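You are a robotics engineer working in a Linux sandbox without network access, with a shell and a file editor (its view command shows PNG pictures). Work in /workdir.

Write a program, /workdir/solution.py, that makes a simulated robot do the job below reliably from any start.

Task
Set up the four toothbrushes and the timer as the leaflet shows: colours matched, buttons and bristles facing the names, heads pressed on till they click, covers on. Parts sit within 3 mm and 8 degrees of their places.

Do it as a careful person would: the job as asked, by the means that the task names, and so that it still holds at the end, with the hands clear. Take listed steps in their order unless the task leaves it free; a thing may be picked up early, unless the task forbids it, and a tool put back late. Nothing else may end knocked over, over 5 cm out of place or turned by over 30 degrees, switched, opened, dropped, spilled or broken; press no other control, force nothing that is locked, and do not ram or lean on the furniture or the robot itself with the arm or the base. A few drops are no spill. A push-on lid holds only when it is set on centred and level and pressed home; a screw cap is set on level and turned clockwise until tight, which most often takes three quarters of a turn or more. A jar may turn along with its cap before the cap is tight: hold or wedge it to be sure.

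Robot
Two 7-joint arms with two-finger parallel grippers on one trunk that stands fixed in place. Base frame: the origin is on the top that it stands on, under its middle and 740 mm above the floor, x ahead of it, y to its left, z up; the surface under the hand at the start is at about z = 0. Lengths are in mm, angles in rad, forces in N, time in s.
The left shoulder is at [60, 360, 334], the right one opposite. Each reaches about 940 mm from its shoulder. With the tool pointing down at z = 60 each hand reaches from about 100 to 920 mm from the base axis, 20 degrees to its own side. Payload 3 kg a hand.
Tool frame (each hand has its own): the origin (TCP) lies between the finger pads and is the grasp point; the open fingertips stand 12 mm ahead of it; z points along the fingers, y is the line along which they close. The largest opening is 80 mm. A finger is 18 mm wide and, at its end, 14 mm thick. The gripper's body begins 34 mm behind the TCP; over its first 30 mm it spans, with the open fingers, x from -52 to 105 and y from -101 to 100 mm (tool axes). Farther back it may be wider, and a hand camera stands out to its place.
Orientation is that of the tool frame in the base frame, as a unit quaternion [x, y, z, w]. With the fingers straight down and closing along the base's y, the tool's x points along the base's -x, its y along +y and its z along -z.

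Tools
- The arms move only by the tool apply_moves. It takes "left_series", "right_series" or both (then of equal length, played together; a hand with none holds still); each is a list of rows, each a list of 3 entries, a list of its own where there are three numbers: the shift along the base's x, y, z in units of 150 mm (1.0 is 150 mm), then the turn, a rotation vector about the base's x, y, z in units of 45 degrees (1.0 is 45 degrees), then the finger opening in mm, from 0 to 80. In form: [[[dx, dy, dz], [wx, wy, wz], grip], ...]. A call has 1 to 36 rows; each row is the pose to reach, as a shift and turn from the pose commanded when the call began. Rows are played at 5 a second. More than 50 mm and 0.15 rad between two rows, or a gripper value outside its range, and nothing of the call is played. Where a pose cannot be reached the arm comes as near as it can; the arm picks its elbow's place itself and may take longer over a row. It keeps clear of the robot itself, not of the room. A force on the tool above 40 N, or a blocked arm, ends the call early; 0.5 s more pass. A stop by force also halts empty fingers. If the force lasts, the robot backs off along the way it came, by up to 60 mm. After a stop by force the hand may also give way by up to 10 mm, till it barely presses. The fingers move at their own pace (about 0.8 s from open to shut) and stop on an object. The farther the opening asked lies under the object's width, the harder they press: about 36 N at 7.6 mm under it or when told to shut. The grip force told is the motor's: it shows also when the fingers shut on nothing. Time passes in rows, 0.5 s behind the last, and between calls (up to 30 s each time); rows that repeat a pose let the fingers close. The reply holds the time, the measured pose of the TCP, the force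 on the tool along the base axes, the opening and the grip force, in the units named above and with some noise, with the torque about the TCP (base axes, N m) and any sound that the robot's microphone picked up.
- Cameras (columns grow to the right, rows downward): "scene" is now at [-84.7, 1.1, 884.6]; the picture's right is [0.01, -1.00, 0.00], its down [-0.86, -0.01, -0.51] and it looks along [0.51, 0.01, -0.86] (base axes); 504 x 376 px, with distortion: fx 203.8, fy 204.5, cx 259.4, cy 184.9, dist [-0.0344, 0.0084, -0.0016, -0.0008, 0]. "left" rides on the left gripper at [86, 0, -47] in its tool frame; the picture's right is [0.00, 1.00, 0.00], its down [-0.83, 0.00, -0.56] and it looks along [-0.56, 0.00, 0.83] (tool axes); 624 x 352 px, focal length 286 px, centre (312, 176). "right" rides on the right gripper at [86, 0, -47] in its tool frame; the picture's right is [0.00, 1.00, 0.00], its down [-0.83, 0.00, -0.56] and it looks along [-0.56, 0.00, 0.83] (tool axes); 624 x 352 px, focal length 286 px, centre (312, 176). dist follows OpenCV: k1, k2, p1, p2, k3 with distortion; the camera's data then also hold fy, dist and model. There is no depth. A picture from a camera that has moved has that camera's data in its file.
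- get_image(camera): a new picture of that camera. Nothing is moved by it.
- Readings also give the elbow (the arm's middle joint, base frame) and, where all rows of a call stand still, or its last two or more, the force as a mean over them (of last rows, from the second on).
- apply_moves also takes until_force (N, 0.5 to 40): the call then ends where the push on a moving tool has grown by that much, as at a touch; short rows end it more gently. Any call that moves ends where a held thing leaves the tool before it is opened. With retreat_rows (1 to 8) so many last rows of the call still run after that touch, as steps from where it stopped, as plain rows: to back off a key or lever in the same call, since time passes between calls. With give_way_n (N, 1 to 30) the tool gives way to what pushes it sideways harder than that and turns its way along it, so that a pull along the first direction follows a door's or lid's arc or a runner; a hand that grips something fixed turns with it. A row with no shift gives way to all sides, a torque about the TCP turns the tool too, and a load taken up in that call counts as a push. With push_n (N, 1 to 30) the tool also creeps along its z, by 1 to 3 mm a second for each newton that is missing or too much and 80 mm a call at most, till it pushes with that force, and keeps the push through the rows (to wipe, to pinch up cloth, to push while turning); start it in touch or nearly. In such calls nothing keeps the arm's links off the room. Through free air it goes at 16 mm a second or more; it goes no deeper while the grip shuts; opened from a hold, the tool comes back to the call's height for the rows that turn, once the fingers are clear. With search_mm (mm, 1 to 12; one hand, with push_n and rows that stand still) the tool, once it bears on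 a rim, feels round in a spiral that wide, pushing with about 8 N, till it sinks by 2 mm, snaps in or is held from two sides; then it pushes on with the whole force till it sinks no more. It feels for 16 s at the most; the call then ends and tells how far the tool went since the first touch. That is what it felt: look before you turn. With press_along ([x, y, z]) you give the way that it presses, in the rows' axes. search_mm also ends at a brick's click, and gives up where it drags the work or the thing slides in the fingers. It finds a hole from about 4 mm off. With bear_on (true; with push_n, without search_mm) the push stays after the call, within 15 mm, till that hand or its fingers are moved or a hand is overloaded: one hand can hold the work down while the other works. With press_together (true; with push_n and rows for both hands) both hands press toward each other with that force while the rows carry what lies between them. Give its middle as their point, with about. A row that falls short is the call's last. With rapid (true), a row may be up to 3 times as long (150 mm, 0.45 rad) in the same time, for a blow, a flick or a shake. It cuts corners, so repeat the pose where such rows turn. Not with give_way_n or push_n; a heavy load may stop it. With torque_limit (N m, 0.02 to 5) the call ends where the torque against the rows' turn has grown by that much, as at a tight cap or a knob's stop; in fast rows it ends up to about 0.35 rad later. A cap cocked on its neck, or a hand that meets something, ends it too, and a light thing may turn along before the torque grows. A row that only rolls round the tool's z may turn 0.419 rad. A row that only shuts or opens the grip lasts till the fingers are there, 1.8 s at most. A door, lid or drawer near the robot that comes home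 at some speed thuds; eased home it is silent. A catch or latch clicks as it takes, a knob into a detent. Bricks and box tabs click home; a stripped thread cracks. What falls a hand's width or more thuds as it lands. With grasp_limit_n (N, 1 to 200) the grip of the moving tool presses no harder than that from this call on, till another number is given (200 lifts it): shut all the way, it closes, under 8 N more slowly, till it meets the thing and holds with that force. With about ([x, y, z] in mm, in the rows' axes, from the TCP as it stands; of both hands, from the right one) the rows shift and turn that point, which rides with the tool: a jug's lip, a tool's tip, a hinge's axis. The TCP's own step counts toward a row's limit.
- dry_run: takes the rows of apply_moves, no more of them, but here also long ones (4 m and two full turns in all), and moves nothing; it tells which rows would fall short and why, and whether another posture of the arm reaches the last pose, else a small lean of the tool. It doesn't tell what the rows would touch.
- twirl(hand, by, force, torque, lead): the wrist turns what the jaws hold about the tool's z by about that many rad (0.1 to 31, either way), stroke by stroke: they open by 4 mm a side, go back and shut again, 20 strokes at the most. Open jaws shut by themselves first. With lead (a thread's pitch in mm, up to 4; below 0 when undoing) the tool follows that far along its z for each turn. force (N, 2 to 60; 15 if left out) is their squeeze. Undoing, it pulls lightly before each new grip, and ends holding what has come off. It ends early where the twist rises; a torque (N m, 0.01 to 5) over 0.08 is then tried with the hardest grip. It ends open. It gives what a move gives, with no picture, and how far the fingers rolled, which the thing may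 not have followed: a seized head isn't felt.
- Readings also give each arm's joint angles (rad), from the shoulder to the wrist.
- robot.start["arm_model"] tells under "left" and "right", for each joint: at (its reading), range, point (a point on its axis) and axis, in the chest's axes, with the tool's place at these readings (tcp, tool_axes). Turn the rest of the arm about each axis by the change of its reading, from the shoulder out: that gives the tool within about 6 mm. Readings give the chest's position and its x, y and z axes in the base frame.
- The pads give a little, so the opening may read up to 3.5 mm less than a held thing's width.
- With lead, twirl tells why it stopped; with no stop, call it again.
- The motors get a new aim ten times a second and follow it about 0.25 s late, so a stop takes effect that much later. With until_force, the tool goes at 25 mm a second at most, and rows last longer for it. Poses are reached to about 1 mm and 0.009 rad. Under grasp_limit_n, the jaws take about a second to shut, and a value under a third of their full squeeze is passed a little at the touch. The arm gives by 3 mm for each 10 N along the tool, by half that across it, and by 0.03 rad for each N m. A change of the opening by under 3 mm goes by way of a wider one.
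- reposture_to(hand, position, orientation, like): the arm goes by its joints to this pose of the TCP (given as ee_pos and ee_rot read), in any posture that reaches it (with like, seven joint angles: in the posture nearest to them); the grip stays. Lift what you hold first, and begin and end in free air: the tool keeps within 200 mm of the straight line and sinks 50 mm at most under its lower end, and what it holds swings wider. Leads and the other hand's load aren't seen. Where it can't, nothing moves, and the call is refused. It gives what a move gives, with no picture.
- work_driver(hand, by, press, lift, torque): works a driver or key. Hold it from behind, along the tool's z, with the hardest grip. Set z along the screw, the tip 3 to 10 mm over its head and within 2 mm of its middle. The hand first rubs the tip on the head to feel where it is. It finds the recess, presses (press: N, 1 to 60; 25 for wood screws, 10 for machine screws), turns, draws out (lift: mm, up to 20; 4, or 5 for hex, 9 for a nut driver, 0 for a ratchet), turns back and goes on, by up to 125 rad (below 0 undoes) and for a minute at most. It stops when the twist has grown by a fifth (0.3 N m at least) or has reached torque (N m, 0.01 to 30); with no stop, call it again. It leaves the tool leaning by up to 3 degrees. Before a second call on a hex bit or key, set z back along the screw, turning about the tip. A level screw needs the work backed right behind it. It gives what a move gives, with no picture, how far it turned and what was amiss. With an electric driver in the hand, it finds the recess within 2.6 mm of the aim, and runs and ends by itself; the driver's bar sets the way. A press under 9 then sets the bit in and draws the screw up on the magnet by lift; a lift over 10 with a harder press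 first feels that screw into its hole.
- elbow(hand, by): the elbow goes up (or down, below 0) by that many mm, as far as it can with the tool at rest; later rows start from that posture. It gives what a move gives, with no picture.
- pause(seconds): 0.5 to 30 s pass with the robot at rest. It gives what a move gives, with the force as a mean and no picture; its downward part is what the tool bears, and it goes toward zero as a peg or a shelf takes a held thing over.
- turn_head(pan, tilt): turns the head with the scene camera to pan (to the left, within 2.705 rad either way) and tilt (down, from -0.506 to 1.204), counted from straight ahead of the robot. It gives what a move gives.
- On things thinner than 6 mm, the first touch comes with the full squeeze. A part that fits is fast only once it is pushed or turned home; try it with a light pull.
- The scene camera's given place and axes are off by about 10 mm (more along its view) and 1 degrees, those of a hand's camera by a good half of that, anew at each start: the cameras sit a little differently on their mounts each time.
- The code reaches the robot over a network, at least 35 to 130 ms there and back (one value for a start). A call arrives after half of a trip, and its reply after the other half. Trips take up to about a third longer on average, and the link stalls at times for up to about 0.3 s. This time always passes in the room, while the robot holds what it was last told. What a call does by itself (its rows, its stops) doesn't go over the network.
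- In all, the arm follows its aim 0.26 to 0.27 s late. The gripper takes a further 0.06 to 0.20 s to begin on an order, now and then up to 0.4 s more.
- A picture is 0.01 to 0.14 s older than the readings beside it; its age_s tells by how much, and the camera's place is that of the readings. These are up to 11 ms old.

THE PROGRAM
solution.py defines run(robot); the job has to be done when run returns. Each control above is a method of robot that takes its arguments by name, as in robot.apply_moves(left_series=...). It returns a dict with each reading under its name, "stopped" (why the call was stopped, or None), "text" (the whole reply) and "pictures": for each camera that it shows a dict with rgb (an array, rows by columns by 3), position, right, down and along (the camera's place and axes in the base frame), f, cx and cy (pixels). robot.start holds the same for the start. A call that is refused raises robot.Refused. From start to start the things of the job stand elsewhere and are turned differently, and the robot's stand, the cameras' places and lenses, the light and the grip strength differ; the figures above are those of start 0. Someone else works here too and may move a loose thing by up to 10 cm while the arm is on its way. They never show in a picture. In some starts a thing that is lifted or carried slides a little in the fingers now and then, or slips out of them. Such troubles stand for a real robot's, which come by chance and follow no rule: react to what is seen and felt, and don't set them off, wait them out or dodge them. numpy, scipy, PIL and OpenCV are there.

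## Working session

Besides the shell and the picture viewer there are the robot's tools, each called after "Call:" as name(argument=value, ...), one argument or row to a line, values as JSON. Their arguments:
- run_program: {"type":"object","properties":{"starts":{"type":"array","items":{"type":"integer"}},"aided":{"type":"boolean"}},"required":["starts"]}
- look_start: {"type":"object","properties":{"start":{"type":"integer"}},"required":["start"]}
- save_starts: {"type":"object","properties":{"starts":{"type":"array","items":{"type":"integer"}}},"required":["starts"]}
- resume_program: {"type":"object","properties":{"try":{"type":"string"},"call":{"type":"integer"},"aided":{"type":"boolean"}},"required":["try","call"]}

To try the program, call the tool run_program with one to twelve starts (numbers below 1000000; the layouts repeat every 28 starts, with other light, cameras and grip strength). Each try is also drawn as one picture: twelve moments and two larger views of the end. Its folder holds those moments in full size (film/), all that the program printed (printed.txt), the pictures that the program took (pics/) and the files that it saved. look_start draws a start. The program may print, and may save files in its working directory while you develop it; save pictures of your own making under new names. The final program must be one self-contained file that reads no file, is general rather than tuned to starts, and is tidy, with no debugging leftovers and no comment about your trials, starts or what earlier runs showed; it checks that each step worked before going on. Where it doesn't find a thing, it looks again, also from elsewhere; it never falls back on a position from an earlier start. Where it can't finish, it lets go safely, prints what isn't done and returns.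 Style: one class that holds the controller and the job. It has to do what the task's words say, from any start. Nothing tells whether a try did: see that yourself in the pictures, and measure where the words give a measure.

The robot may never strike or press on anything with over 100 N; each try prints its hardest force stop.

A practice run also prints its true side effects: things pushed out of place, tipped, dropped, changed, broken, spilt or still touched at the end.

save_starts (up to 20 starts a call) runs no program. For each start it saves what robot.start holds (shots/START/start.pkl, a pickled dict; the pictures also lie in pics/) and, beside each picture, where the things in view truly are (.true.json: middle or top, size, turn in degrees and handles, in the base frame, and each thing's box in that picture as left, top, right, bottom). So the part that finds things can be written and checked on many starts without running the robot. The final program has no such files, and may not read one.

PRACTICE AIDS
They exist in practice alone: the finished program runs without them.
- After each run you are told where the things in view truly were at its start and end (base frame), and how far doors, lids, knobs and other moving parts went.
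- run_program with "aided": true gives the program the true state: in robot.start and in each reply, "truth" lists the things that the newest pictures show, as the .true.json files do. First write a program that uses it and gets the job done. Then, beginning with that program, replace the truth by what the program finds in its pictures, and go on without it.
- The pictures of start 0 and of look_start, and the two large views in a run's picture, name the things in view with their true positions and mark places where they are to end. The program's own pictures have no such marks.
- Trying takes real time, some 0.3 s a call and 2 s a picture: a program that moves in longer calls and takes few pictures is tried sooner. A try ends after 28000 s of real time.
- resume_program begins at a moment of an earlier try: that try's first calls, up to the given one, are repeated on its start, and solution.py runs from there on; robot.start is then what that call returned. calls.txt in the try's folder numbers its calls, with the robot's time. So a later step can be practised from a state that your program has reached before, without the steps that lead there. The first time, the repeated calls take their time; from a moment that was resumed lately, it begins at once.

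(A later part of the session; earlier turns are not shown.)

```bash
mkdir -p /workdir/dev; cd /workdir; cat > dev/base.py <<'EOF'
import numpy as np, json, pickle
from scipy.spatial.transform import Rotation as Rot
from PIL import Image
CAM_P=np.array([86.,0,-47]); CAM_R=np.array([[0,1,0],[-0.8274,0,-0.5616],[-0.5616,0,0.8274]]).T
DOWN=np.array([[-1.,0,0],[0,1,0],[0,0,-1]])
def rz(a): return Rot.from_euler('z',a,degrees=True).as_matrix()
def ry(a): return Rot.from_euler('y',a,degrees=True).as_matrix()
def rx(a): return Rot.from_euler('x',a,degrees=True).as_matrix()
class B:
    def __init__(s,robot):
        s.r=robot; s.last=robot.start
        s.p={h:np.array(s.last[h+'_ee_pos'],float) for h in('left','right')}
        s.R={h:Rot.from_quat(s.last[h+'_ee_rot']).as_matrix() for h in('left','right')}
        s.g={h:float(np.clip(s.last[h+'_opening'],0,80)) for h in('left','right')}
        s.n=0
    def meas(s,h): return np.array(s.last[h+'_ee_pos'],float),Rot.from_quat(s.last[h+'_ee_rot']).as_matrix()
    def go(s,h,p=None,R=None,g=None,step=40,rs=0.13,hold=0,quiet=False,**kw):
        p=s.p[h] if p is None else np.array(p,float); R=s.R[h] if R is None else R; g=s.g[h] if g is None else g
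        while True:
            d=p-s.p[h]; w=Rot.from_matrix(R@s.R[h].T).as_rotvec()
            n=max(1,int(np.ceil(max(np.linalg.norm(d)/step,np.linalg.norm(w)/rs))))
            m=min(n,36-hold)
            rows=[[list(d*(i+1)/n/150),list(w*(i+1)/n/(np.pi/4)),g] for i in range(m)]
            rows+= [rows[-1]]*hold
            s.last=s.r.apply_moves(**{h+'_series':rows},**kw)
            s.g[h]=g
            if s.last['stopped']:
                s.p[h],s.R[h]=s.meas(h)
                print('STOP',s.last['stopped']); break
            s.p[h]=s.p[h]+d*m/n; s.R[h]=Rot.from_rotvec(w*m/n).as_matrix()@s.R[h]
            if m==n: break
        mp,mR=s.meas(h)
        if not quiet: print(h,'t',s.last['t'],'pos',mp,'err',np.round(mp-p,1),'rot',np.round(np.degrees(Rot.from_matrix(mR@R.T).as_rotvec()),2),'F',s.last[h+'_wrist_force'],'T',s.last[h+'_ft_torque'],'open',s.last[h+'_opening'],s.last[h+'_grip_force'],'q',s.last[h+'_joint angles'])
        return s.last
    def pic(s,c,name=None):
        r=s.r.get_image(camera=c); P=r['pictures'][c]
        if name:
            pickle.dump(dict(pic=P,truth=r.get('truth'),read={k:v for k,v in r.items() if k not in('pictures','truth')}),open(name+'.pkl','wb'))
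        return P
    def camto(s,h,pos,R,**kw):
        return s.go(h,np.array(pos,float)-R@CAM_P,R,**kw)
EOF
cat > dev/e1.py <<'EOF'
def run(robot):
    b=B(robot)
    print(robot.start.get('truth'))
    r=b.go('right',[500,-250,350])
    print(r['text']); print(r['pictures'].keys())
    R=ry(-25)@DOWN
    for y in(-130,-10):
        b.camto('right',[400,y,280],R); b.pic('right','leaf%d'%y)
    b.camto('right',[400,-250,330],R)
    b.camto('left',[400,110,280],R); b.pic('left','leaf110')
    b.camto('left',[230,350,280],DOWN); b.pic('left','handles')
    b.camto('left',[200,90,230],ry(15)@DOWN); b.pic('left','stand')
    b.camto('left',[200,350,330],DOWN)
    b.camto('right',[230,-280,230],DOWN); b.pic('right','heads')
    b.pic('scene','scene')
EOF
cat dev/base.py dev/e1.py > solution.py
```

```text
(no output)
```

Call:
run_program(
  starts=[0],
  aided=true,
)

```text
start 0: the program ran to its end; ended at 19 s after 16 calls; force stops 0; side effects: pressed on hall door with the arm or base; picture: runs/004_start0/film.png
truly, at the start (base frame, mm): stone toothbrush stand middle [284.0, 88.0, 15.0], turned 13.0 degrees; blue toothbrush handle middle [407.0, 321.0, 78.0], turned -89.0 degrees; bristle cover middle [431.0, -126.0, 15.0], turned -151.0 degrees; pink toothbrush handle middle [405.0, 433.0, 78.0], turned -89.0 degrees; bristle cover middle [404.0, -329.0, 19.0], turned 18.0 degrees; green toothbrush handle middle [407.0, 266.0, 78.0], turned -89.0 degrees; bristle cover middle [449.0, -31.0, 15.0], turned 69.0 degrees; orange toothbrush handle middle [406.0, 377.0, 78.0], turned -89.0 degrees; bristle cover middle [286.0, -434.0, 15.0], turned 68.0 degrees; sand timer middle [435.0, -210.0, 51.0], turned -92.0 degrees; brush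 head middle [355.0, -201.0, 44.0], turned -90.0 degrees; brush head middle [355.0, -257.0, 44.0], turned -90.0 degrees; brush head middle [355.0, -313.0, 44.0], turned -90.0 degrees; brush head middle [355.0, -369.0, 44.0], turned -90.0 degrees; toothbrush leaflet middle [583.0, -7.0, 133.0], turned -89.0 degrees; handle tray middle [361.0, 349.0, 10.0], turned -89.0 degrees
truly, at the end (base frame, mm): stone toothbrush stand middle [284.0, 88.0, 15.0], turned 13.0 degrees; blue toothbrush handle middle [407.0, 321.0, 78.0], turned -89.0 degrees; bristle cover middle [431.0, -126.0, 15.0], turned -151.0 degrees; pink marker ring middle [317.0, 264.0, 14.0], turned -89.0 degrees; bristle cover middle [404.0, -329.0, 19.0], turned 18.0 degrees; green toothbrush handle middle [407.0, 266.0, 78.0], turned -89.0 degrees; bristle cover middle [449.0, -31.0, 15.0], turned 69.0 degrees; orange toothbrush handle middle [406.0, 377.0, 78.0], turned -89.0 degrees; orange marker ring middle [317.0, 320.0, 14.0], turned -89.0 degrees; bristle cover middle [286.0, -434.0, 15.0], turned 68.0 degrees; sand timer middle [435.0, -210.0, 51.0], turned -92.0 degrees; brush head middle [355.0, -201.0, 44.0], turned -90.0 degrees; brush head middle [355.0, -257.0, 44.0], turned -90.0 degrees; brush head middle [355.0, -313.0, 44.0], turned -90.0 degrees; brush head middle [355.0, -369.0, 44.0], turned -90.0 degrees; brush head tray middle [355.0, -285.0, 10.0], turned -90.0 degrees
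truly, parts that move: baby oil bottle flip lid turns from 0 (shut) to 150 (open) degrees: -0 at the start, -0 to -0 on the way, -0 at the end
2, -1.1]
left_ft_torque: [0.01, 0.02, -0.02]
left_opening: 79.8
left_grip_force: 0.0
left_joint angles: [0.059, -0.281, -0.024, 2.478, -0.007, 0.944, 0.042]
left_elbow: [52.5, 362.8, 661.0]
right_ee_pos: [500.4, -250.6, 350.2]
right_ee_rot: [0.0, 1.0, 0.001, 0.002]
right_wrist_force: [0.6, -0.5, 0.3]
right_ft_torque: [0.01, 0.03, -0.01]
right_opening: 80.1
right_grip_force: 0.0
right_joint angles: [0.23, -0.297, 0.012, 2.346, 0.005, 1.089, 0.239]
right_elbow: [47.1, -360.1, 661.9]
right joints allow a turn about the tool's z of: [1.92, -4.014]
chest position: [-0.0, 0.2, 333.9]
chest axes: [[1.0, -0.0001, 0.0], [0.0001, 1.0, 0.0], [0.0, 0.0, 1.0]]
head pan, tilt: [0.014, 1.033]
dict_keys([])
right t 3.3 pos [ 498.6 -129.4  273.6] err [ 0.8  0.6 -0.1] rot [-0.2   0.04 -0.16] F [-0.5, 0.1, 0.0] T [0.01, -0.01, 0.03] open 80.1 0.1 q [0.166, -0.213, 0.332, 2.59, -0.374, 0.394, 0.827]
right t 4.5 pos [496.1  -9.5 272.5] err [-1.7  0.5 -1.2] rot [-0.2   0.18 -0.16] F [-0.6, 0.4, 0.8] T [-0.03, 0.02, 0.03] open 80.1 0.0 q [0.201, -0.003, 0.506, 2.334, -0.562, 0.545, 1.155]
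right t 6.7 pos [ 497.6 -251.1  323.6] err [-0.2 -1.1 -0.1] rot [ 0.14  0.04 -0.09] F [-0.1, -0.3, 0.2] T [-0.01, -0.02, 0.0] open 80.1 0.0 q [0.194, -0.454, 0.065, 2.704, -0.173, 0.473, 0.396]
left t 8.5 pos [498.4 112.2 273. ] err [ 0.6  2.2 -0.7] rot [-0.16 -0.07  0.2 ] F [-0.3, 0.3, -0.1] T [-0.04, 0.02, -0.06] open 79.8 0.1 q [0.072, -0.195, 0.461, 2.564, -0.353, 0.396, 0.845]
left t 11.3 pos [317.2 346.7 231.2] err [ 1.2 -3.3 -1.8] rot [-0.11  0.    0.  ] F [0.3, 0.1, -0.8] T [0.0, -0.02, -0.01] open 79.8 0.0 q [0.656, -1.056, -0.745, 3.033, -0.707, 1.136, 0.576]
left t 13.3 pos [272.1  88.9 162.9] err [ 1.2 -1.1  0.6] rot [ 0.33 -0.07 -0.16] F [0.1, -0.2, 0.2] T [-0.01, 0.02, -0.02] open 79.8 0.0 q [1.655, -0.298, -0.871, 2.773, -0.059, 0.749, 0.871]
STOP stopped in row 7 (left hand): the arm was blocked (forearm on something outside); the commanded pose is now the measured one
left t 16.5 pos [281.9 255.5 238.8] err [ -4.1 -94.5 -44.2] rot [-0.23  5.5  -0.92] F [-0.2, -0.5, -0.3] T [0.0, -0.04, 0.01] open 79.8 0.0 q [0.983, -1.026, -0.668, 3.011, -0.543, 1.19, 0.845]
STOP stopped in row 6 (left hand): the arm was blocked (forearm on something outside); the commanded pose is now the measured one
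right t 19.0 pos [ 347.6 -274.9  210.7] err [31.6  5.1 27.7] rot [ 0.11 -4.59 -0.11] F [-0.6, 0.7, -0.5] T [0.03, -0.02, 0.01] open 80.1 0.0 q [0.508, -0.665, -0.283, 3.035, -0.305, 0.696, 0.51]
```

```bash
cd /workdir; ls -R runs/004_start0; cat runs/004_start0/calls.txt; head -c 3000 runs/004_start0/printed.txt
```

```text
runs/004_start0:
calls.txt
film
film.png
handles.pkl
heads.pkl
leaf-10.pkl
leaf-130.pkl
leaf110.pkl
pics
printed.txt
scene.pkl
solution.py
stand.pkl

runs/004_start0/film:
00_0s.png
01_0s.png
02_7s.png
03_7s.png
04_13s.png
05_13s.png
06_19s.png
07_19s.png
08_19s.png
09_19s.png
10_19s.png
11_19s.png

runs/004_start0/pics:
000_left.json
000_left.png
000_right.json
000_right.png
000_scene.json
000_scene.png
003_right.json
003_right.png
005_right.json
005_right.png
009_left.json
009_left.png
011_left.json
011_left.png
014_left.json
014_left.png
018_right.json
018_right.png
019_scene.json
019_scene.png
1 1.8 s apply_moves
2 3.3 s apply_moves
3 3.3 s get_image
4 4.5 s apply_moves
5 4.6 s get_image
6 6.7 s apply_moves
7 8.5 s apply_moves
8 8.6 s get_image
9 11.3 s apply_moves
10 11.4 s get_image
11 13.3 s apply_moves
12 13.4 s get_image
13 16.5 s apply_moves
14 19.0 s apply_moves
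15 19.0 s get_image
16 19.1 s get_image
[{'name': 'stone toothbrush stand', 'centre': [284.0, 88.0, 15.0], 'size': [290.0, 100.0, 30.0], 'yaw': 13.0, 'tilt': 0, 'foot_top_z': [0.0, 30.0]}, {'name': 'blue toothbrush handle', 'centre': [407.0, 321.0, 78.0], 'size': [26.0, 26.0, 148.0], 'yaw': -89.0, 'tilt': 0, 'foot_top_z': [4.0, 152.0]}, {'name': 'bristle cover', 'centre': [431.0, -126.0, 15.0], 'size': [17.0, 20.0, 30.0], 'yaw': -151.0, 'tilt': 0, 'foot_top_z': [0.0, 30.0]}, {'name': 'pink toothbrush handle', 'centre': [405.0, 433.0, 78.0], 'size': [26.0, 26.0, 148.0], 'yaw': -89.0, 'tilt': 0, 'foot_top_z': [4.0, 152.0]}, {'name': 'bristle cover', 'centre': [404.0, -329.0, 19.0], 'size': [17.0, 20.0, 30.0], 'yaw': 18.0, 'tilt': 0, 'foot_top_z': [4.0, 34.0]}, {'name': 'green toothbrush handle', 'centre': [407.0, 266.0, 78.0], 'size': [26.0, 26.0, 148.0], 'yaw': -89.0, 'tilt': 0, 'foot_top_z': [4.0, 152.0]}, {'name': 'bristle cover', 'centre': [449.0, -31.0, 15.0], 'size': [17.0, 20.0, 30.0], 'yaw': 69.0, 'tilt': 0, 'foot_top_z': [0.0, 30.0]}, {'name': 'orange toothbrush handle', 'centre': [406.0, 377.0, 78.0], 'size': [26.0, 26.0, 148.0], 'yaw': -89.0, 'tilt': 0, 'foot_top_z': [4.0, 152.0]}, {'name': 'bristle cover', 'centre': [286.0, -434.0, 15.0], 'size': [17.0, 20.0, 30.0], 'yaw': 68.0, 'tilt': 0, 'foot_top_z': [0.0, 30.0]}, {'name': 'sand timer', 'centre': [435.0, -210.0, 51.0], 'size': [26.0, 26.0, 94.0], 'yaw': -92.0, 'tilt': 0, 'foot_top_z': [4.0, 98.0]}, {'name': 'brush head', 'centre': [355.0, -201.0, 44.0], 'size': [14.0, 18.0, 80.0], 'yaw': -90.0, 'tilt': 0, 'foot_top_z': [4.0, 84.0]}, {'name': 'brush head', 'centre': [355.0, -257.0, 44.0], 'size': [14.0, 18.0, 80.0], 'yaw': -90.0, 'tilt': 0, 'foot_top_z': [4.0, 84.0]}, {'name': 'brush head', 'centre': [355.0,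 -313.0, 44.0], 'size': [14.0, 18.0, 80.0], 'yaw': -90.0, 'tilt': 0, 'foot_top_z': [4.0, 84.0]}, {'name': 'brush head', 'centre': [355.0, -369.0, 44.0], 'size': [14.0, 18.0, 80.0], 'yaw': -90.0, 'tilt': 0, 'foot_top_z': [4.0, 84.0]}, {'name': 'toothbrush leaflet', 'centre': [583.0, -7.0, 133.0], 'size': [420.0, 193.0, 265.0], 'yaw': -89.0, 'tilt': 0, 'foot_top_z': [0.0, 265.0]}, {'name': 'handle tray', 'centre': [361.0, 349.0, 10.0], 'size': [240.0, 200.0, 20.0], 'yaw': -89.0, 'tilt': 0, 'foot_top_z': [0.0, 20.0]}]
right t 1.8 pos [ 500.4 -250.6  350.2] err [ 0.4 -0.6  0.2] rot [ 0.11 -0.23  0.  ] F [0.6, -0.5, 0.3] T [0.01, 0.03, -0.01] open 80.1 0.0 q [0.23, -0.297, 0.012, 2.346, 0.005, 1.089, 0.239]
t: 1.8
left_ee_pos: [498.7, 344.5, 294.7]
left_ee_rot: [0.0, 1.0, 0.0, 0.0]
left_wrist_force: [0.3, 0.2, -1.1]
left_ft_torque: [0.01, 0.02, -0.02]
left_opening: 79.8
left_grip_force: 0.0
left_joint angles: [0.059, -0.281, -0.024, 2.478, -0.007, 0.944, 0.042]
left_elbow: [52.5, 362.8, 661.0]
right_ee_pos: [500.4, -250.6, 350.2]
right_ee_rot: [0.0, 1.0, 0.001, 0.002]
right_wrist_force: [0.6, -0.5, 0.3]
right_ft_torque: [0.01, 0.03, -0.01]
right_opening: 80.1
right_grip_force: 0.0
right_joint angles: [0.23, -0.297, 0.012, 2.3
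```

View /workdir/runs/004_start0/film.png

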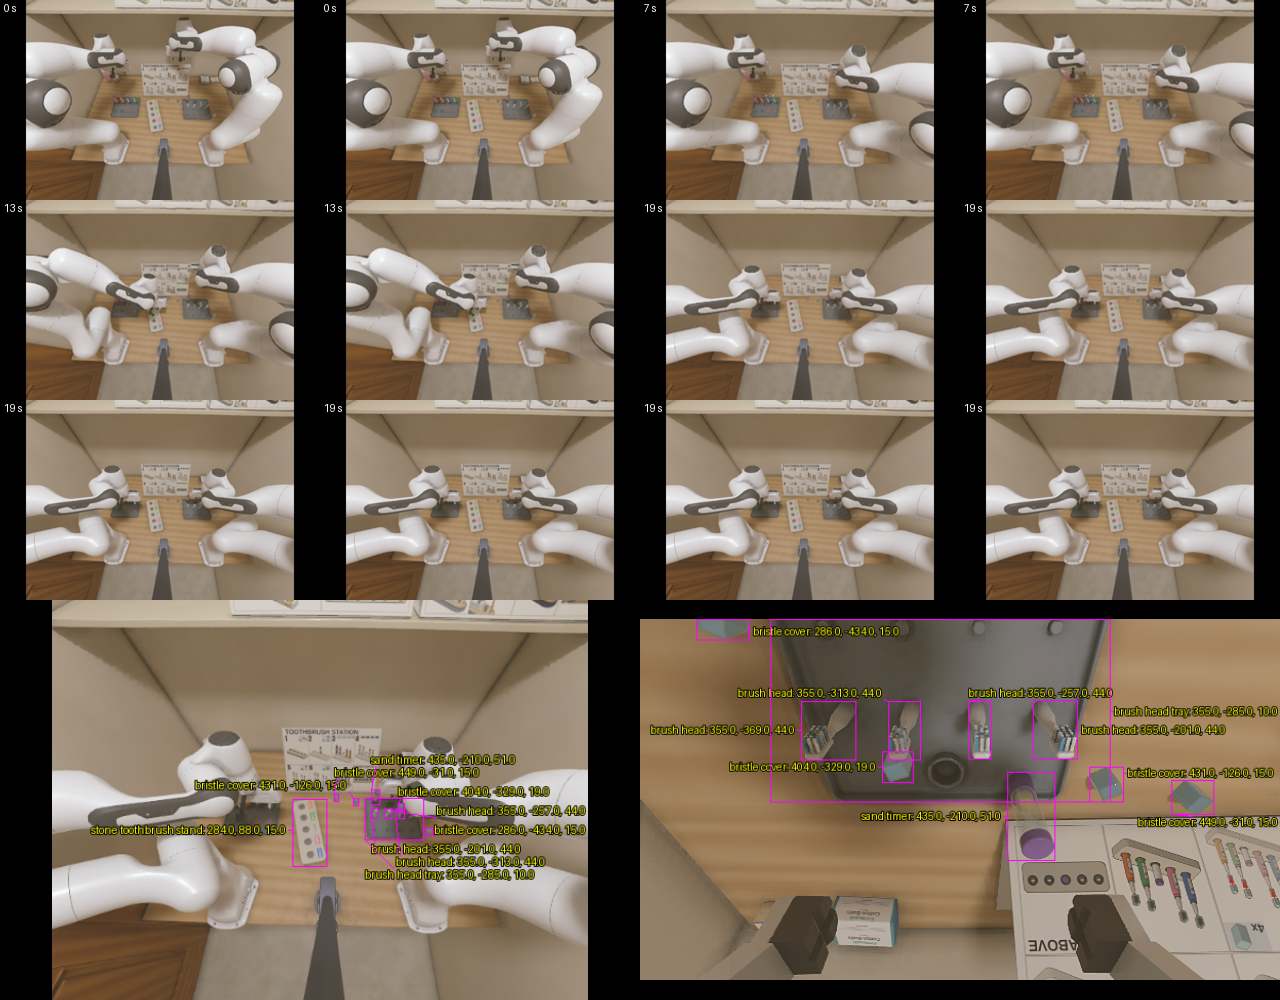

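```bash
cd /workdir; cat > dev/show.py <<'EOF'
import sys,pickle
from PIL import Image
import numpy as np
def load(f):
    if f.endswith('.pkl'): return Image.fromarray(pickle.load(open(f,'rb'))['pic']['rgb'])
    return Image.open(f).convert('RGB')
if __name__=='__main__':
    out=sys.argv[1]; sc=float(sys.argv[2]); cols=int(sys.argv[3]); ims=[load(f) for f in sys.argv[4:]]
    ims=[(i.rotate(180) if i.width==624 else i) for i in ims]
    ims=[i.resize((int(i.width*sc),int(i.height*sc)),Image.LANCZOS) for i in ims]
    w=max(i.width for i in ims);h=max(i.height for i in ims)
    rows=(len(ims)+cols-1)//cols
    o=Image.new('RGB',(w*cols,h*rows))
    for k,i in enumerate(ims): o.paste(i,(w*(k%cols),h*(k//cols)))
    o.save(out)
EOF
R=runs/004_start0; python3 dev/show.py /tmp/a.png 2.2 1 $R/leaf-10.pkl; python3 dev/show.py /tmp/b.png 2.2 1 $R/handles.pkl $R/stand.pkl
```

```text
(no output)
```

View /tmp/a.png

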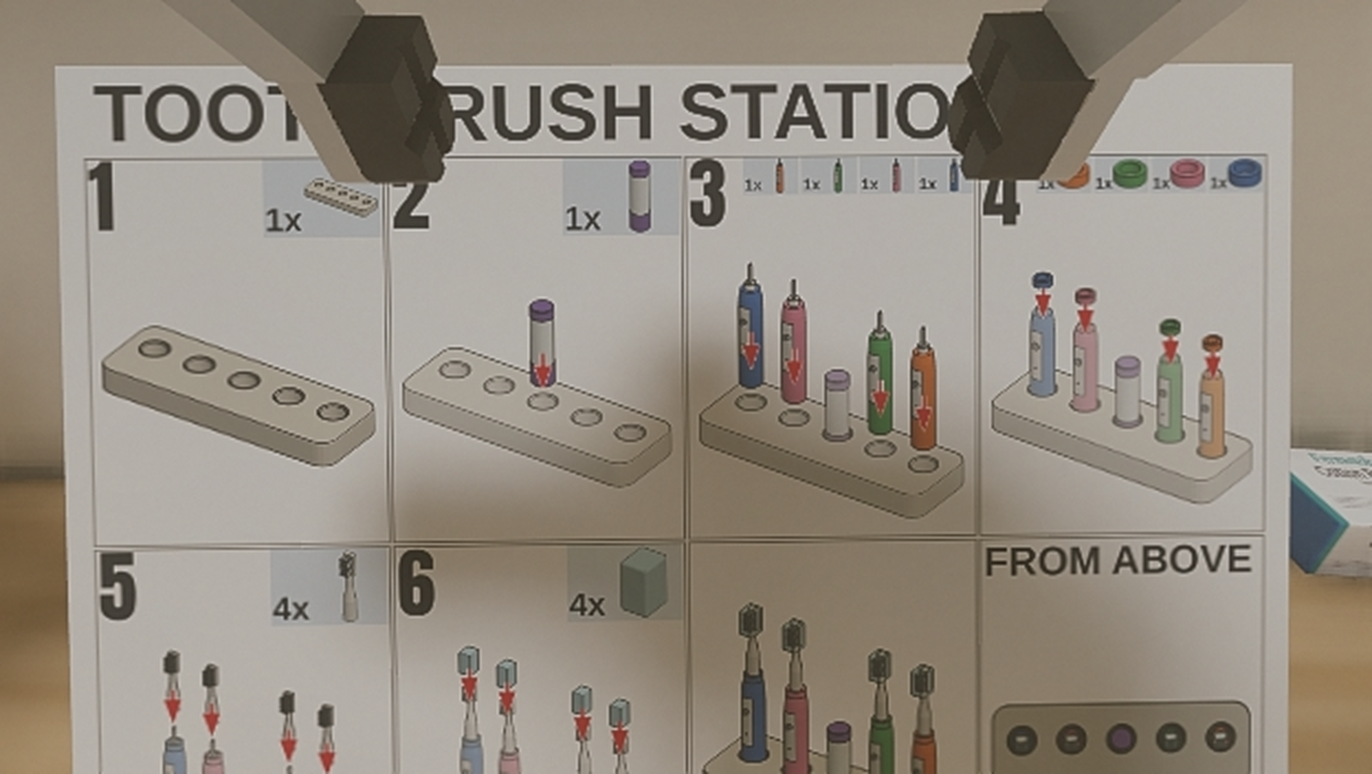

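View /tmp/b.png

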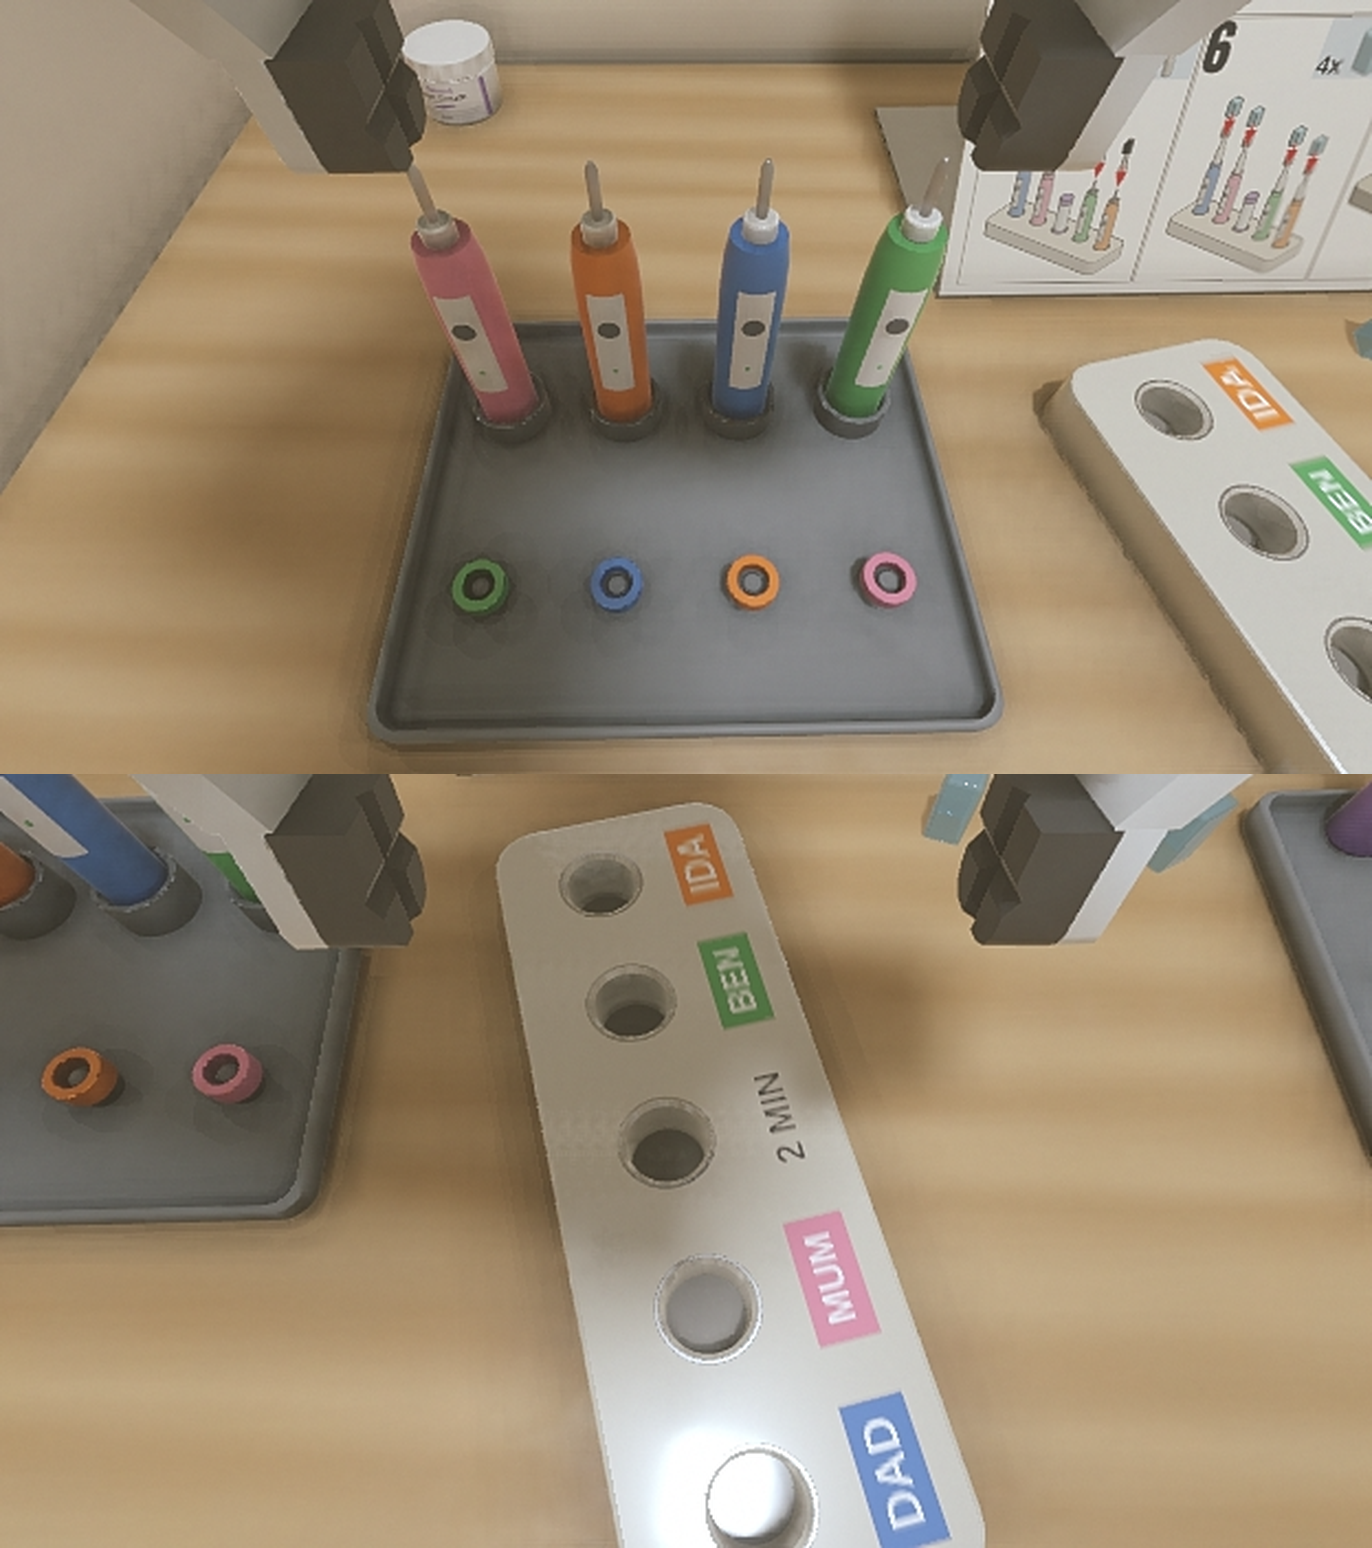

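```bash
cd /workdir; cat > dev/e2.py <<'EOF'
def run(robot):
    b=B(robot)
    b.go('right',[520,-330,350]); b.go('left',[520,330,350])
    for i,(pan,tilt) in enumerate([(0,1.2),(0,0.5),(1.0,0.7),(-1.0,0.7),(2.0,0.7),(-2.0,0.7),(0,1.03)]):
        r=robot.turn_head(pan=pan,tilt=tilt); print(list(r['pictures']))
        b.pic('scene','room%d'%i)
    # look at the other hand
    b.go('right',[420,-130,330])
    R=rz(-90)@ry(-50)@DOWN
    b.camto('left',[420,200,370],rz(-45)@ry(-25)@DOWN)
    b.camto('left',[420,160,350],R); b.pic('left','hand0')
    b.go('right',R=rz(-90)@DOWN); b.pic('left','hand1')
    b.go('right',g=30,hold=4); b.pic('left','hand2')
    b.go('right',R=DOWN,g=0,hold=4); b.pic('left','hand3'); b.pic('right','own0')
    b.go('right',g=26,hold=4); b.pic('right','own26')
    print(robot.dry_run(right_series=[[[-1.5,0,0],[0,0,0],26],[[-2,0.8,-1],[0,0,0],26],[[-2.5,0.8,-1],[0,0,0],26]]))
    b.go('right',[420,-330,330])
    b.camto('left',[380,100,350],rz(-130)@ry(-10)@DOWN); b.pic('left','post')
EOF
cat dev/base.py dev/e2.py > solution.py
```

```text
(no output)
```

Call:
run_program(
  starts=[0],
  aided=true,
)

```text
start 0: the program ran to its end; ended at 41 s after 33 calls; force stops 0; side effects: none; picture: runs/005_start0/film.png
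truly, at the start (base frame, mm): stone toothbrush stand middle [284.0, 88.0, 15.0], turned 13.0 degrees; blue toothbrush handle middle [407.0, 321.0, 78.0], turned -89.0 degrees; bristle cover middle [431.0, -126.0, 15.0], turned -151.0 degrees; pink toothbrush handle middle [405.0, 433.0, 78.0], turned -89.0 degrees; bristle cover middle [404.0, -329.0, 19.0], turned 18.0 degrees; green toothbrush handle middle [407.0, 266.0, 78.0], turned -89.0 degrees; bristle cover middle [449.0, -31.0, 15.0], turned 69.0 degrees; orange toothbrush handle middle [406.0, 377.0, 78.0], turned -89.0 degrees; bristle cover middle [286.0, -434.0, 15.0], turned 68.0 degrees; sand timer middle [435.0, -210.0, 51.0], turned -92.0 degrees; brush head middle [355.0, -201.0, 44.0], turned -90.0 degrees; brush head middle [355.0, -257.0, 44.0], turned -90.0 degrees; brush head middle [355.0, -313.0, 44.0], turned -90.0 degrees; brush head middle [355.0, -369.0, 44.0], turned -90.0 degrees; toothbrush leaflet middle [583.0, -7.0, 133.0], turned -89.0 degrees; handle tray middle [361.0, 349.0, 10.0], turned -89.0 degrees
truly, at the end (base frame, mm): stone toothbrush stand middle [284.0, 88.0, 15.0], turned 13.0 degrees; blue toothbrush handle middle [407.0, 321.0, 78.0], turned -89.0 degrees; bristle cover middle [431.0, -126.0, 15.0], turned -151.0 degrees; pink toothbrush handle middle [405.0, 433.0, 78.0], turned -89.0 degrees; bristle cover middle [404.0, -329.0, 19.0], turned 18.0 degrees; green toothbrush handle middle [407.0, 266.0, 78.0], turned -89.0 degrees; bristle cover middle [449.0, -31.0, 15.0], turned 69.0 degrees; orange toothbrush handle middle [406.0, 377.0, 78.0], turned -89.0 degrees; bristle cover middle [286.0, -434.0, 15.0], turned 68.0 degrees; sand timer middle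 [435.0, -210.0, 51.0], turned -92.0 degrees; brush head middle [355.0, -201.0, 44.0], turned -90.0 degrees; brush head middle [355.0, -257.0, 44.0], turned -90.0 degrees; brush head middle [355.0, -313.0, 44.0], turned -90.0 degrees; brush head middle [355.0, -369.0, 44.0], turned -90.0 degrees; brush head tray middle [355.0, -285.0, 10.0], turned -90.0 degrees; toothbrush leaflet middle [583.0, -7.0, 133.0], turned -89.0 degrees
truly, parts that move: baby oil bottle flip lid turns from 0 (shut) to 150 (open) degrees: -0 at the start, -0 to -0 on the way, -0 at the end
re': [407.0, 321.0, 78.0], 'size': [26.0, 26.0, 148.0], 'yaw': -89.0, 'tilt': 0, 'foot_top_z': [4.0, 152.0]}, {'name': 'bristle cover', 'centre': [431.0, -126.0, 15.0], 'size': [17.0, 20.0, 30.0], 'yaw': -151.0, 'tilt': 0, 'foot_top_z': [0.0, 30.0]}, {'name': 'pink toothbrush handle', 'centre': [405.0, 433.0, 78.0], 'size': [26.0, 26.0, 148.0], 'yaw': -89.0, 'tilt': 0, 'foot_top_z': [4.0, 152.0]}, {'name': 'bristle cover', 'centre': [404.0, -329.0, 19.0], 'size': [17.0, 20.0, 30.0], 'yaw': 18.0, 'tilt': 0, 'foot_top_z': [4.0, 34.0]}, {'name': 'green toothbrush handle', 'centre': [407.0, 266.0, 78.0], 'size': [26.0, 26.0, 148.0], 'yaw': -89.0, 'tilt': 0, 'foot_top_z': [4.0, 152.0]}, {'name': 'bristle cover', 'centre': [449.0, -31.0, 15.0], 'size': [17.0, 20.0, 30.0], 'yaw': 69.0, 'tilt': 0, 'foot_top_z': [0.0, 30.0]}, {'name': 'orange toothbrush handle', 'centre': [406.0, 377.0, 78.0], 'size': [26.0, 26.0, 148.0], 'yaw': -89.0, 'tilt': 0, 'foot_top_z': [4.0, 152.0]}, {'name': 'bristle cover', 'centre': [286.0, -434.0, 15.0], 'size': [17.0, 20.0, 30.0], 'yaw': 68.0, 'tilt': 0, 'foot_top_z': [0.0, 30.0]}, {'name': 'sand timer', 'centre': [435.0, -210.0, 51.0], 'size': [26.0, 26.0, 94.0], 'yaw': -92.0, 'tilt':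 0, 'foot_top_z': [4.0, 98.0]}, {'name': 'brush head', 'centre': [355.0, -201.0, 44.0], 'size': [14.0, 18.0, 80.0], 'yaw': -90.0, 'tilt': 0, 'foot_top_z': [4.0, 84.0]}, {'name': 'brush head', 'centre': [355.0, -257.0, 44.0], 'size': [14.0, 18.0, 80.0], 'yaw': -90.0, 'tilt': 0, 'foot_top_z': [4.0, 84.0]}, {'name': 'brush head', 'centre': [355.0, -313.0, 44.0], 'size': [14.0, 18.0, 80.0], 'yaw': -90.0, 'tilt': 0, 'foot_top_z': [4.0, 84.0]}, {'name': 'brush head', 'centre': [355.0, -369.0, 44.0], 'size': [14.0, 18.0, 80.0], 'yaw': -90.0, 'tilt': 0, 'foot_top_z': [4.0, 84.0]}, {'name': 'toothbrush leaflet', 'centre': [583.0, -7.0, 133.0], 'size': [420.0, 193.0, 265.0], 'yaw': -89.0, 'tilt': 0, 'foot_top_z': [0.0, 265.0]}, {'name': 'brush head tray', 'centre': [355.0, -285.0, 10.0], 'size': [240.0, 200.0, 19.0], 'yaw': -90.0, 'tilt': 0, 'foot_top_z': [0.0, 19.0]}], 'pictures': {}}
right t 38.3 pos [ 419.5 -330.7  328.6] err [-0.5 -0.7 -1.4] rot [0.23 0.   0.11] F [1.1, 0.0, 0.1] T [-0.02, -0.01, -0.04] open 26.0 0.1 q [0.164, -0.585, -0.079, 2.642, -0.042, 1.082, 0.115]
left t 40.5 pos [320.1  28.1 317.8] err [-0.2 -0.8 -0.8] rot [ 0.08  0.04 -0.12] F [0.5, 1.2, -0.9] T [-0.02, -0.02, -0.02] open 79.8 0.0 q [0.923, -0.379, -0.075, 2.517, 0.175, 0.984, -1.511]
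```

```bash
cd /workdir; R=runs/005_start0; cut -c1-700 $R/printed.txt | sed "s/'truth'.*//" ; python3 dev/show.py /tmp/a.png 1.2 3 $R/room[0-5].pkl; python3 dev/show.py /tmp/b.png 1.3 2 $R/hand[0-3].pkl $R/own26.pkl $R/post.pkl
```

```text
right t 2.0 pos [ 520.8 -330.6  352.8] err [ 0.8 -0.6  2.8] rot [ 0.23 -0.23  0.  ] F [0.5, -0.6, 0.6] T [0.01, 0.03, -0.01] open 80.1 0.0 q [0.14, -0.276, -0.072, 2.318, -0.019, 1.096, 0.079]
left t 3.0 pos [518.8 330.  350.1] err [-1.2  0.   0.1] rot [0. 0. 0.] F [0.8, 0.6, -0.3] T [0.01, 0.01, 0.0] open 79.8 0.1 q [0.072, -0.278, -0.005, 2.327, -0.002, 1.093, 0.066]
[]
[]
[]
[]
[]
[]
[]
right t 21.1 pos [ 419.9 -129.5  331.4] err [-0.1  0.5  1.4] rot [-0.23 -0.11 -0.11] F [0.6, -0.2, 0.1] T [0.01, -0.02, -0.02] open 80.1 0.1 q [0.325, -0.37, 0.232, 2.454, 0.093, 1.051, 0.497]
left t 23.1 pos [488.9 130.6 363.6] err [-0.3 -0.2 -0.1] rot [ 0.37 -0.03 -0.09] F [-1.1, 0.4, -0.4] T [-0.05, 0.0, 0.0] open 79.8 0.0 q [0.426, -0.389, 0.045, 2.532, 0.258, 0.599, -0.501]
left t 25.3 pos [420.8  69.8 385.2] err [ 0.8  1.1 -0.5] rot [-0.12 -0.18 -0.19] F [0.4, 0.5, -0.5] T [-0.05, 0.03, -0.03] open 79.8 0.0 q [0.955, -0.508, -0.421, 2.585, 0.862, 0.719, -1.623]
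right t 28.5 pos [ 420.  -129.4  330. ] err [0.  0.6 0. ] rot [-0.08  0.08 -0.16] F [0.1, -0.1, 0.4] T [-0.01, -0.01, 0.03] open 80.1 0.1 q [0.072, -0.401, 0.466, 2.45, 0.201, 1.063, 1.983]
right t 30.5 pos [ 420.1 -129.9  329.7] err [ 0.1  0.1 -0.3] rot [-0.08  0.08 -0.16] F [-0.4, 0.2, -1.5] T [-0.01, -0.01, 0.02] open 29.5 0.0 q [0.073, -0.401, 0.464, 2.452, 0.201, 1.063, 1.979]
right t 34.5 pos [ 419.9 -130.1  330.1] err [-0.1 -0.1  0.1] rot [0.11 0.   0.  ] F [0.0, -0.3, 0.4] T [0.0, 0.02, 0.03] open 0.1 27.9 q [0.318, -0.372, 0.236, 2.457, 0.099, 1.049, 0.487]
right t 36.6 pos [ 419.9 -130.1  330.1] err [-0.1 -0.1  0.1] rot [0.11 0.   0.  ] F [0.3, 0.4, -0.1] T [-0.02, 0.01, 0.0] open 26.0 0.1 q [0.318, -0.372, 0.236, 2.457, 0.099, 1.049, 0.487]
{'stopped': None, 'text': "right hand would fall short: row 3 (row 3: the arm would meet the robot's body; short by 54.0 mm and 0.0 rad; no clear posture reaches the last pose from here; it does with the tool turned by [0.0, 0.524, 0.0] rad about the base axes)", 'right hand would fall short': "row 3 (row 3: the arm would meet the robot's body; short by 54.0 mm and 0.0 rad; no clear posture reaches the last pose from here; it does with the tool turned by [0.0, 0.524, 0.0] rad about the base axes)", 
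right t 38.3 pos [ 419.5 -330.7  328.6] err [-0.5 -0.7 -1.4] rot [0.23 0.   0.11] F [1.1, 0.0, 0.1] T [-0.02, -0.01, -0.04] open 26.0 0.1 q [0.164, -0.585, -0.079, 2.642, -0.042, 1.082, 0.115]
left t 40.5 pos [320.1  28.1 317.8] err [-0.2 -0.8 -0.8] rot [ 0.08  0.04 -0.12] F [0.5, 1.2, -0.9] T [-0.02, -0.02, -0.02] open 79.8 0.0 q [0.923, -0.379, -0.075, 2.517, 0.175, 0.984, -1.511]
```

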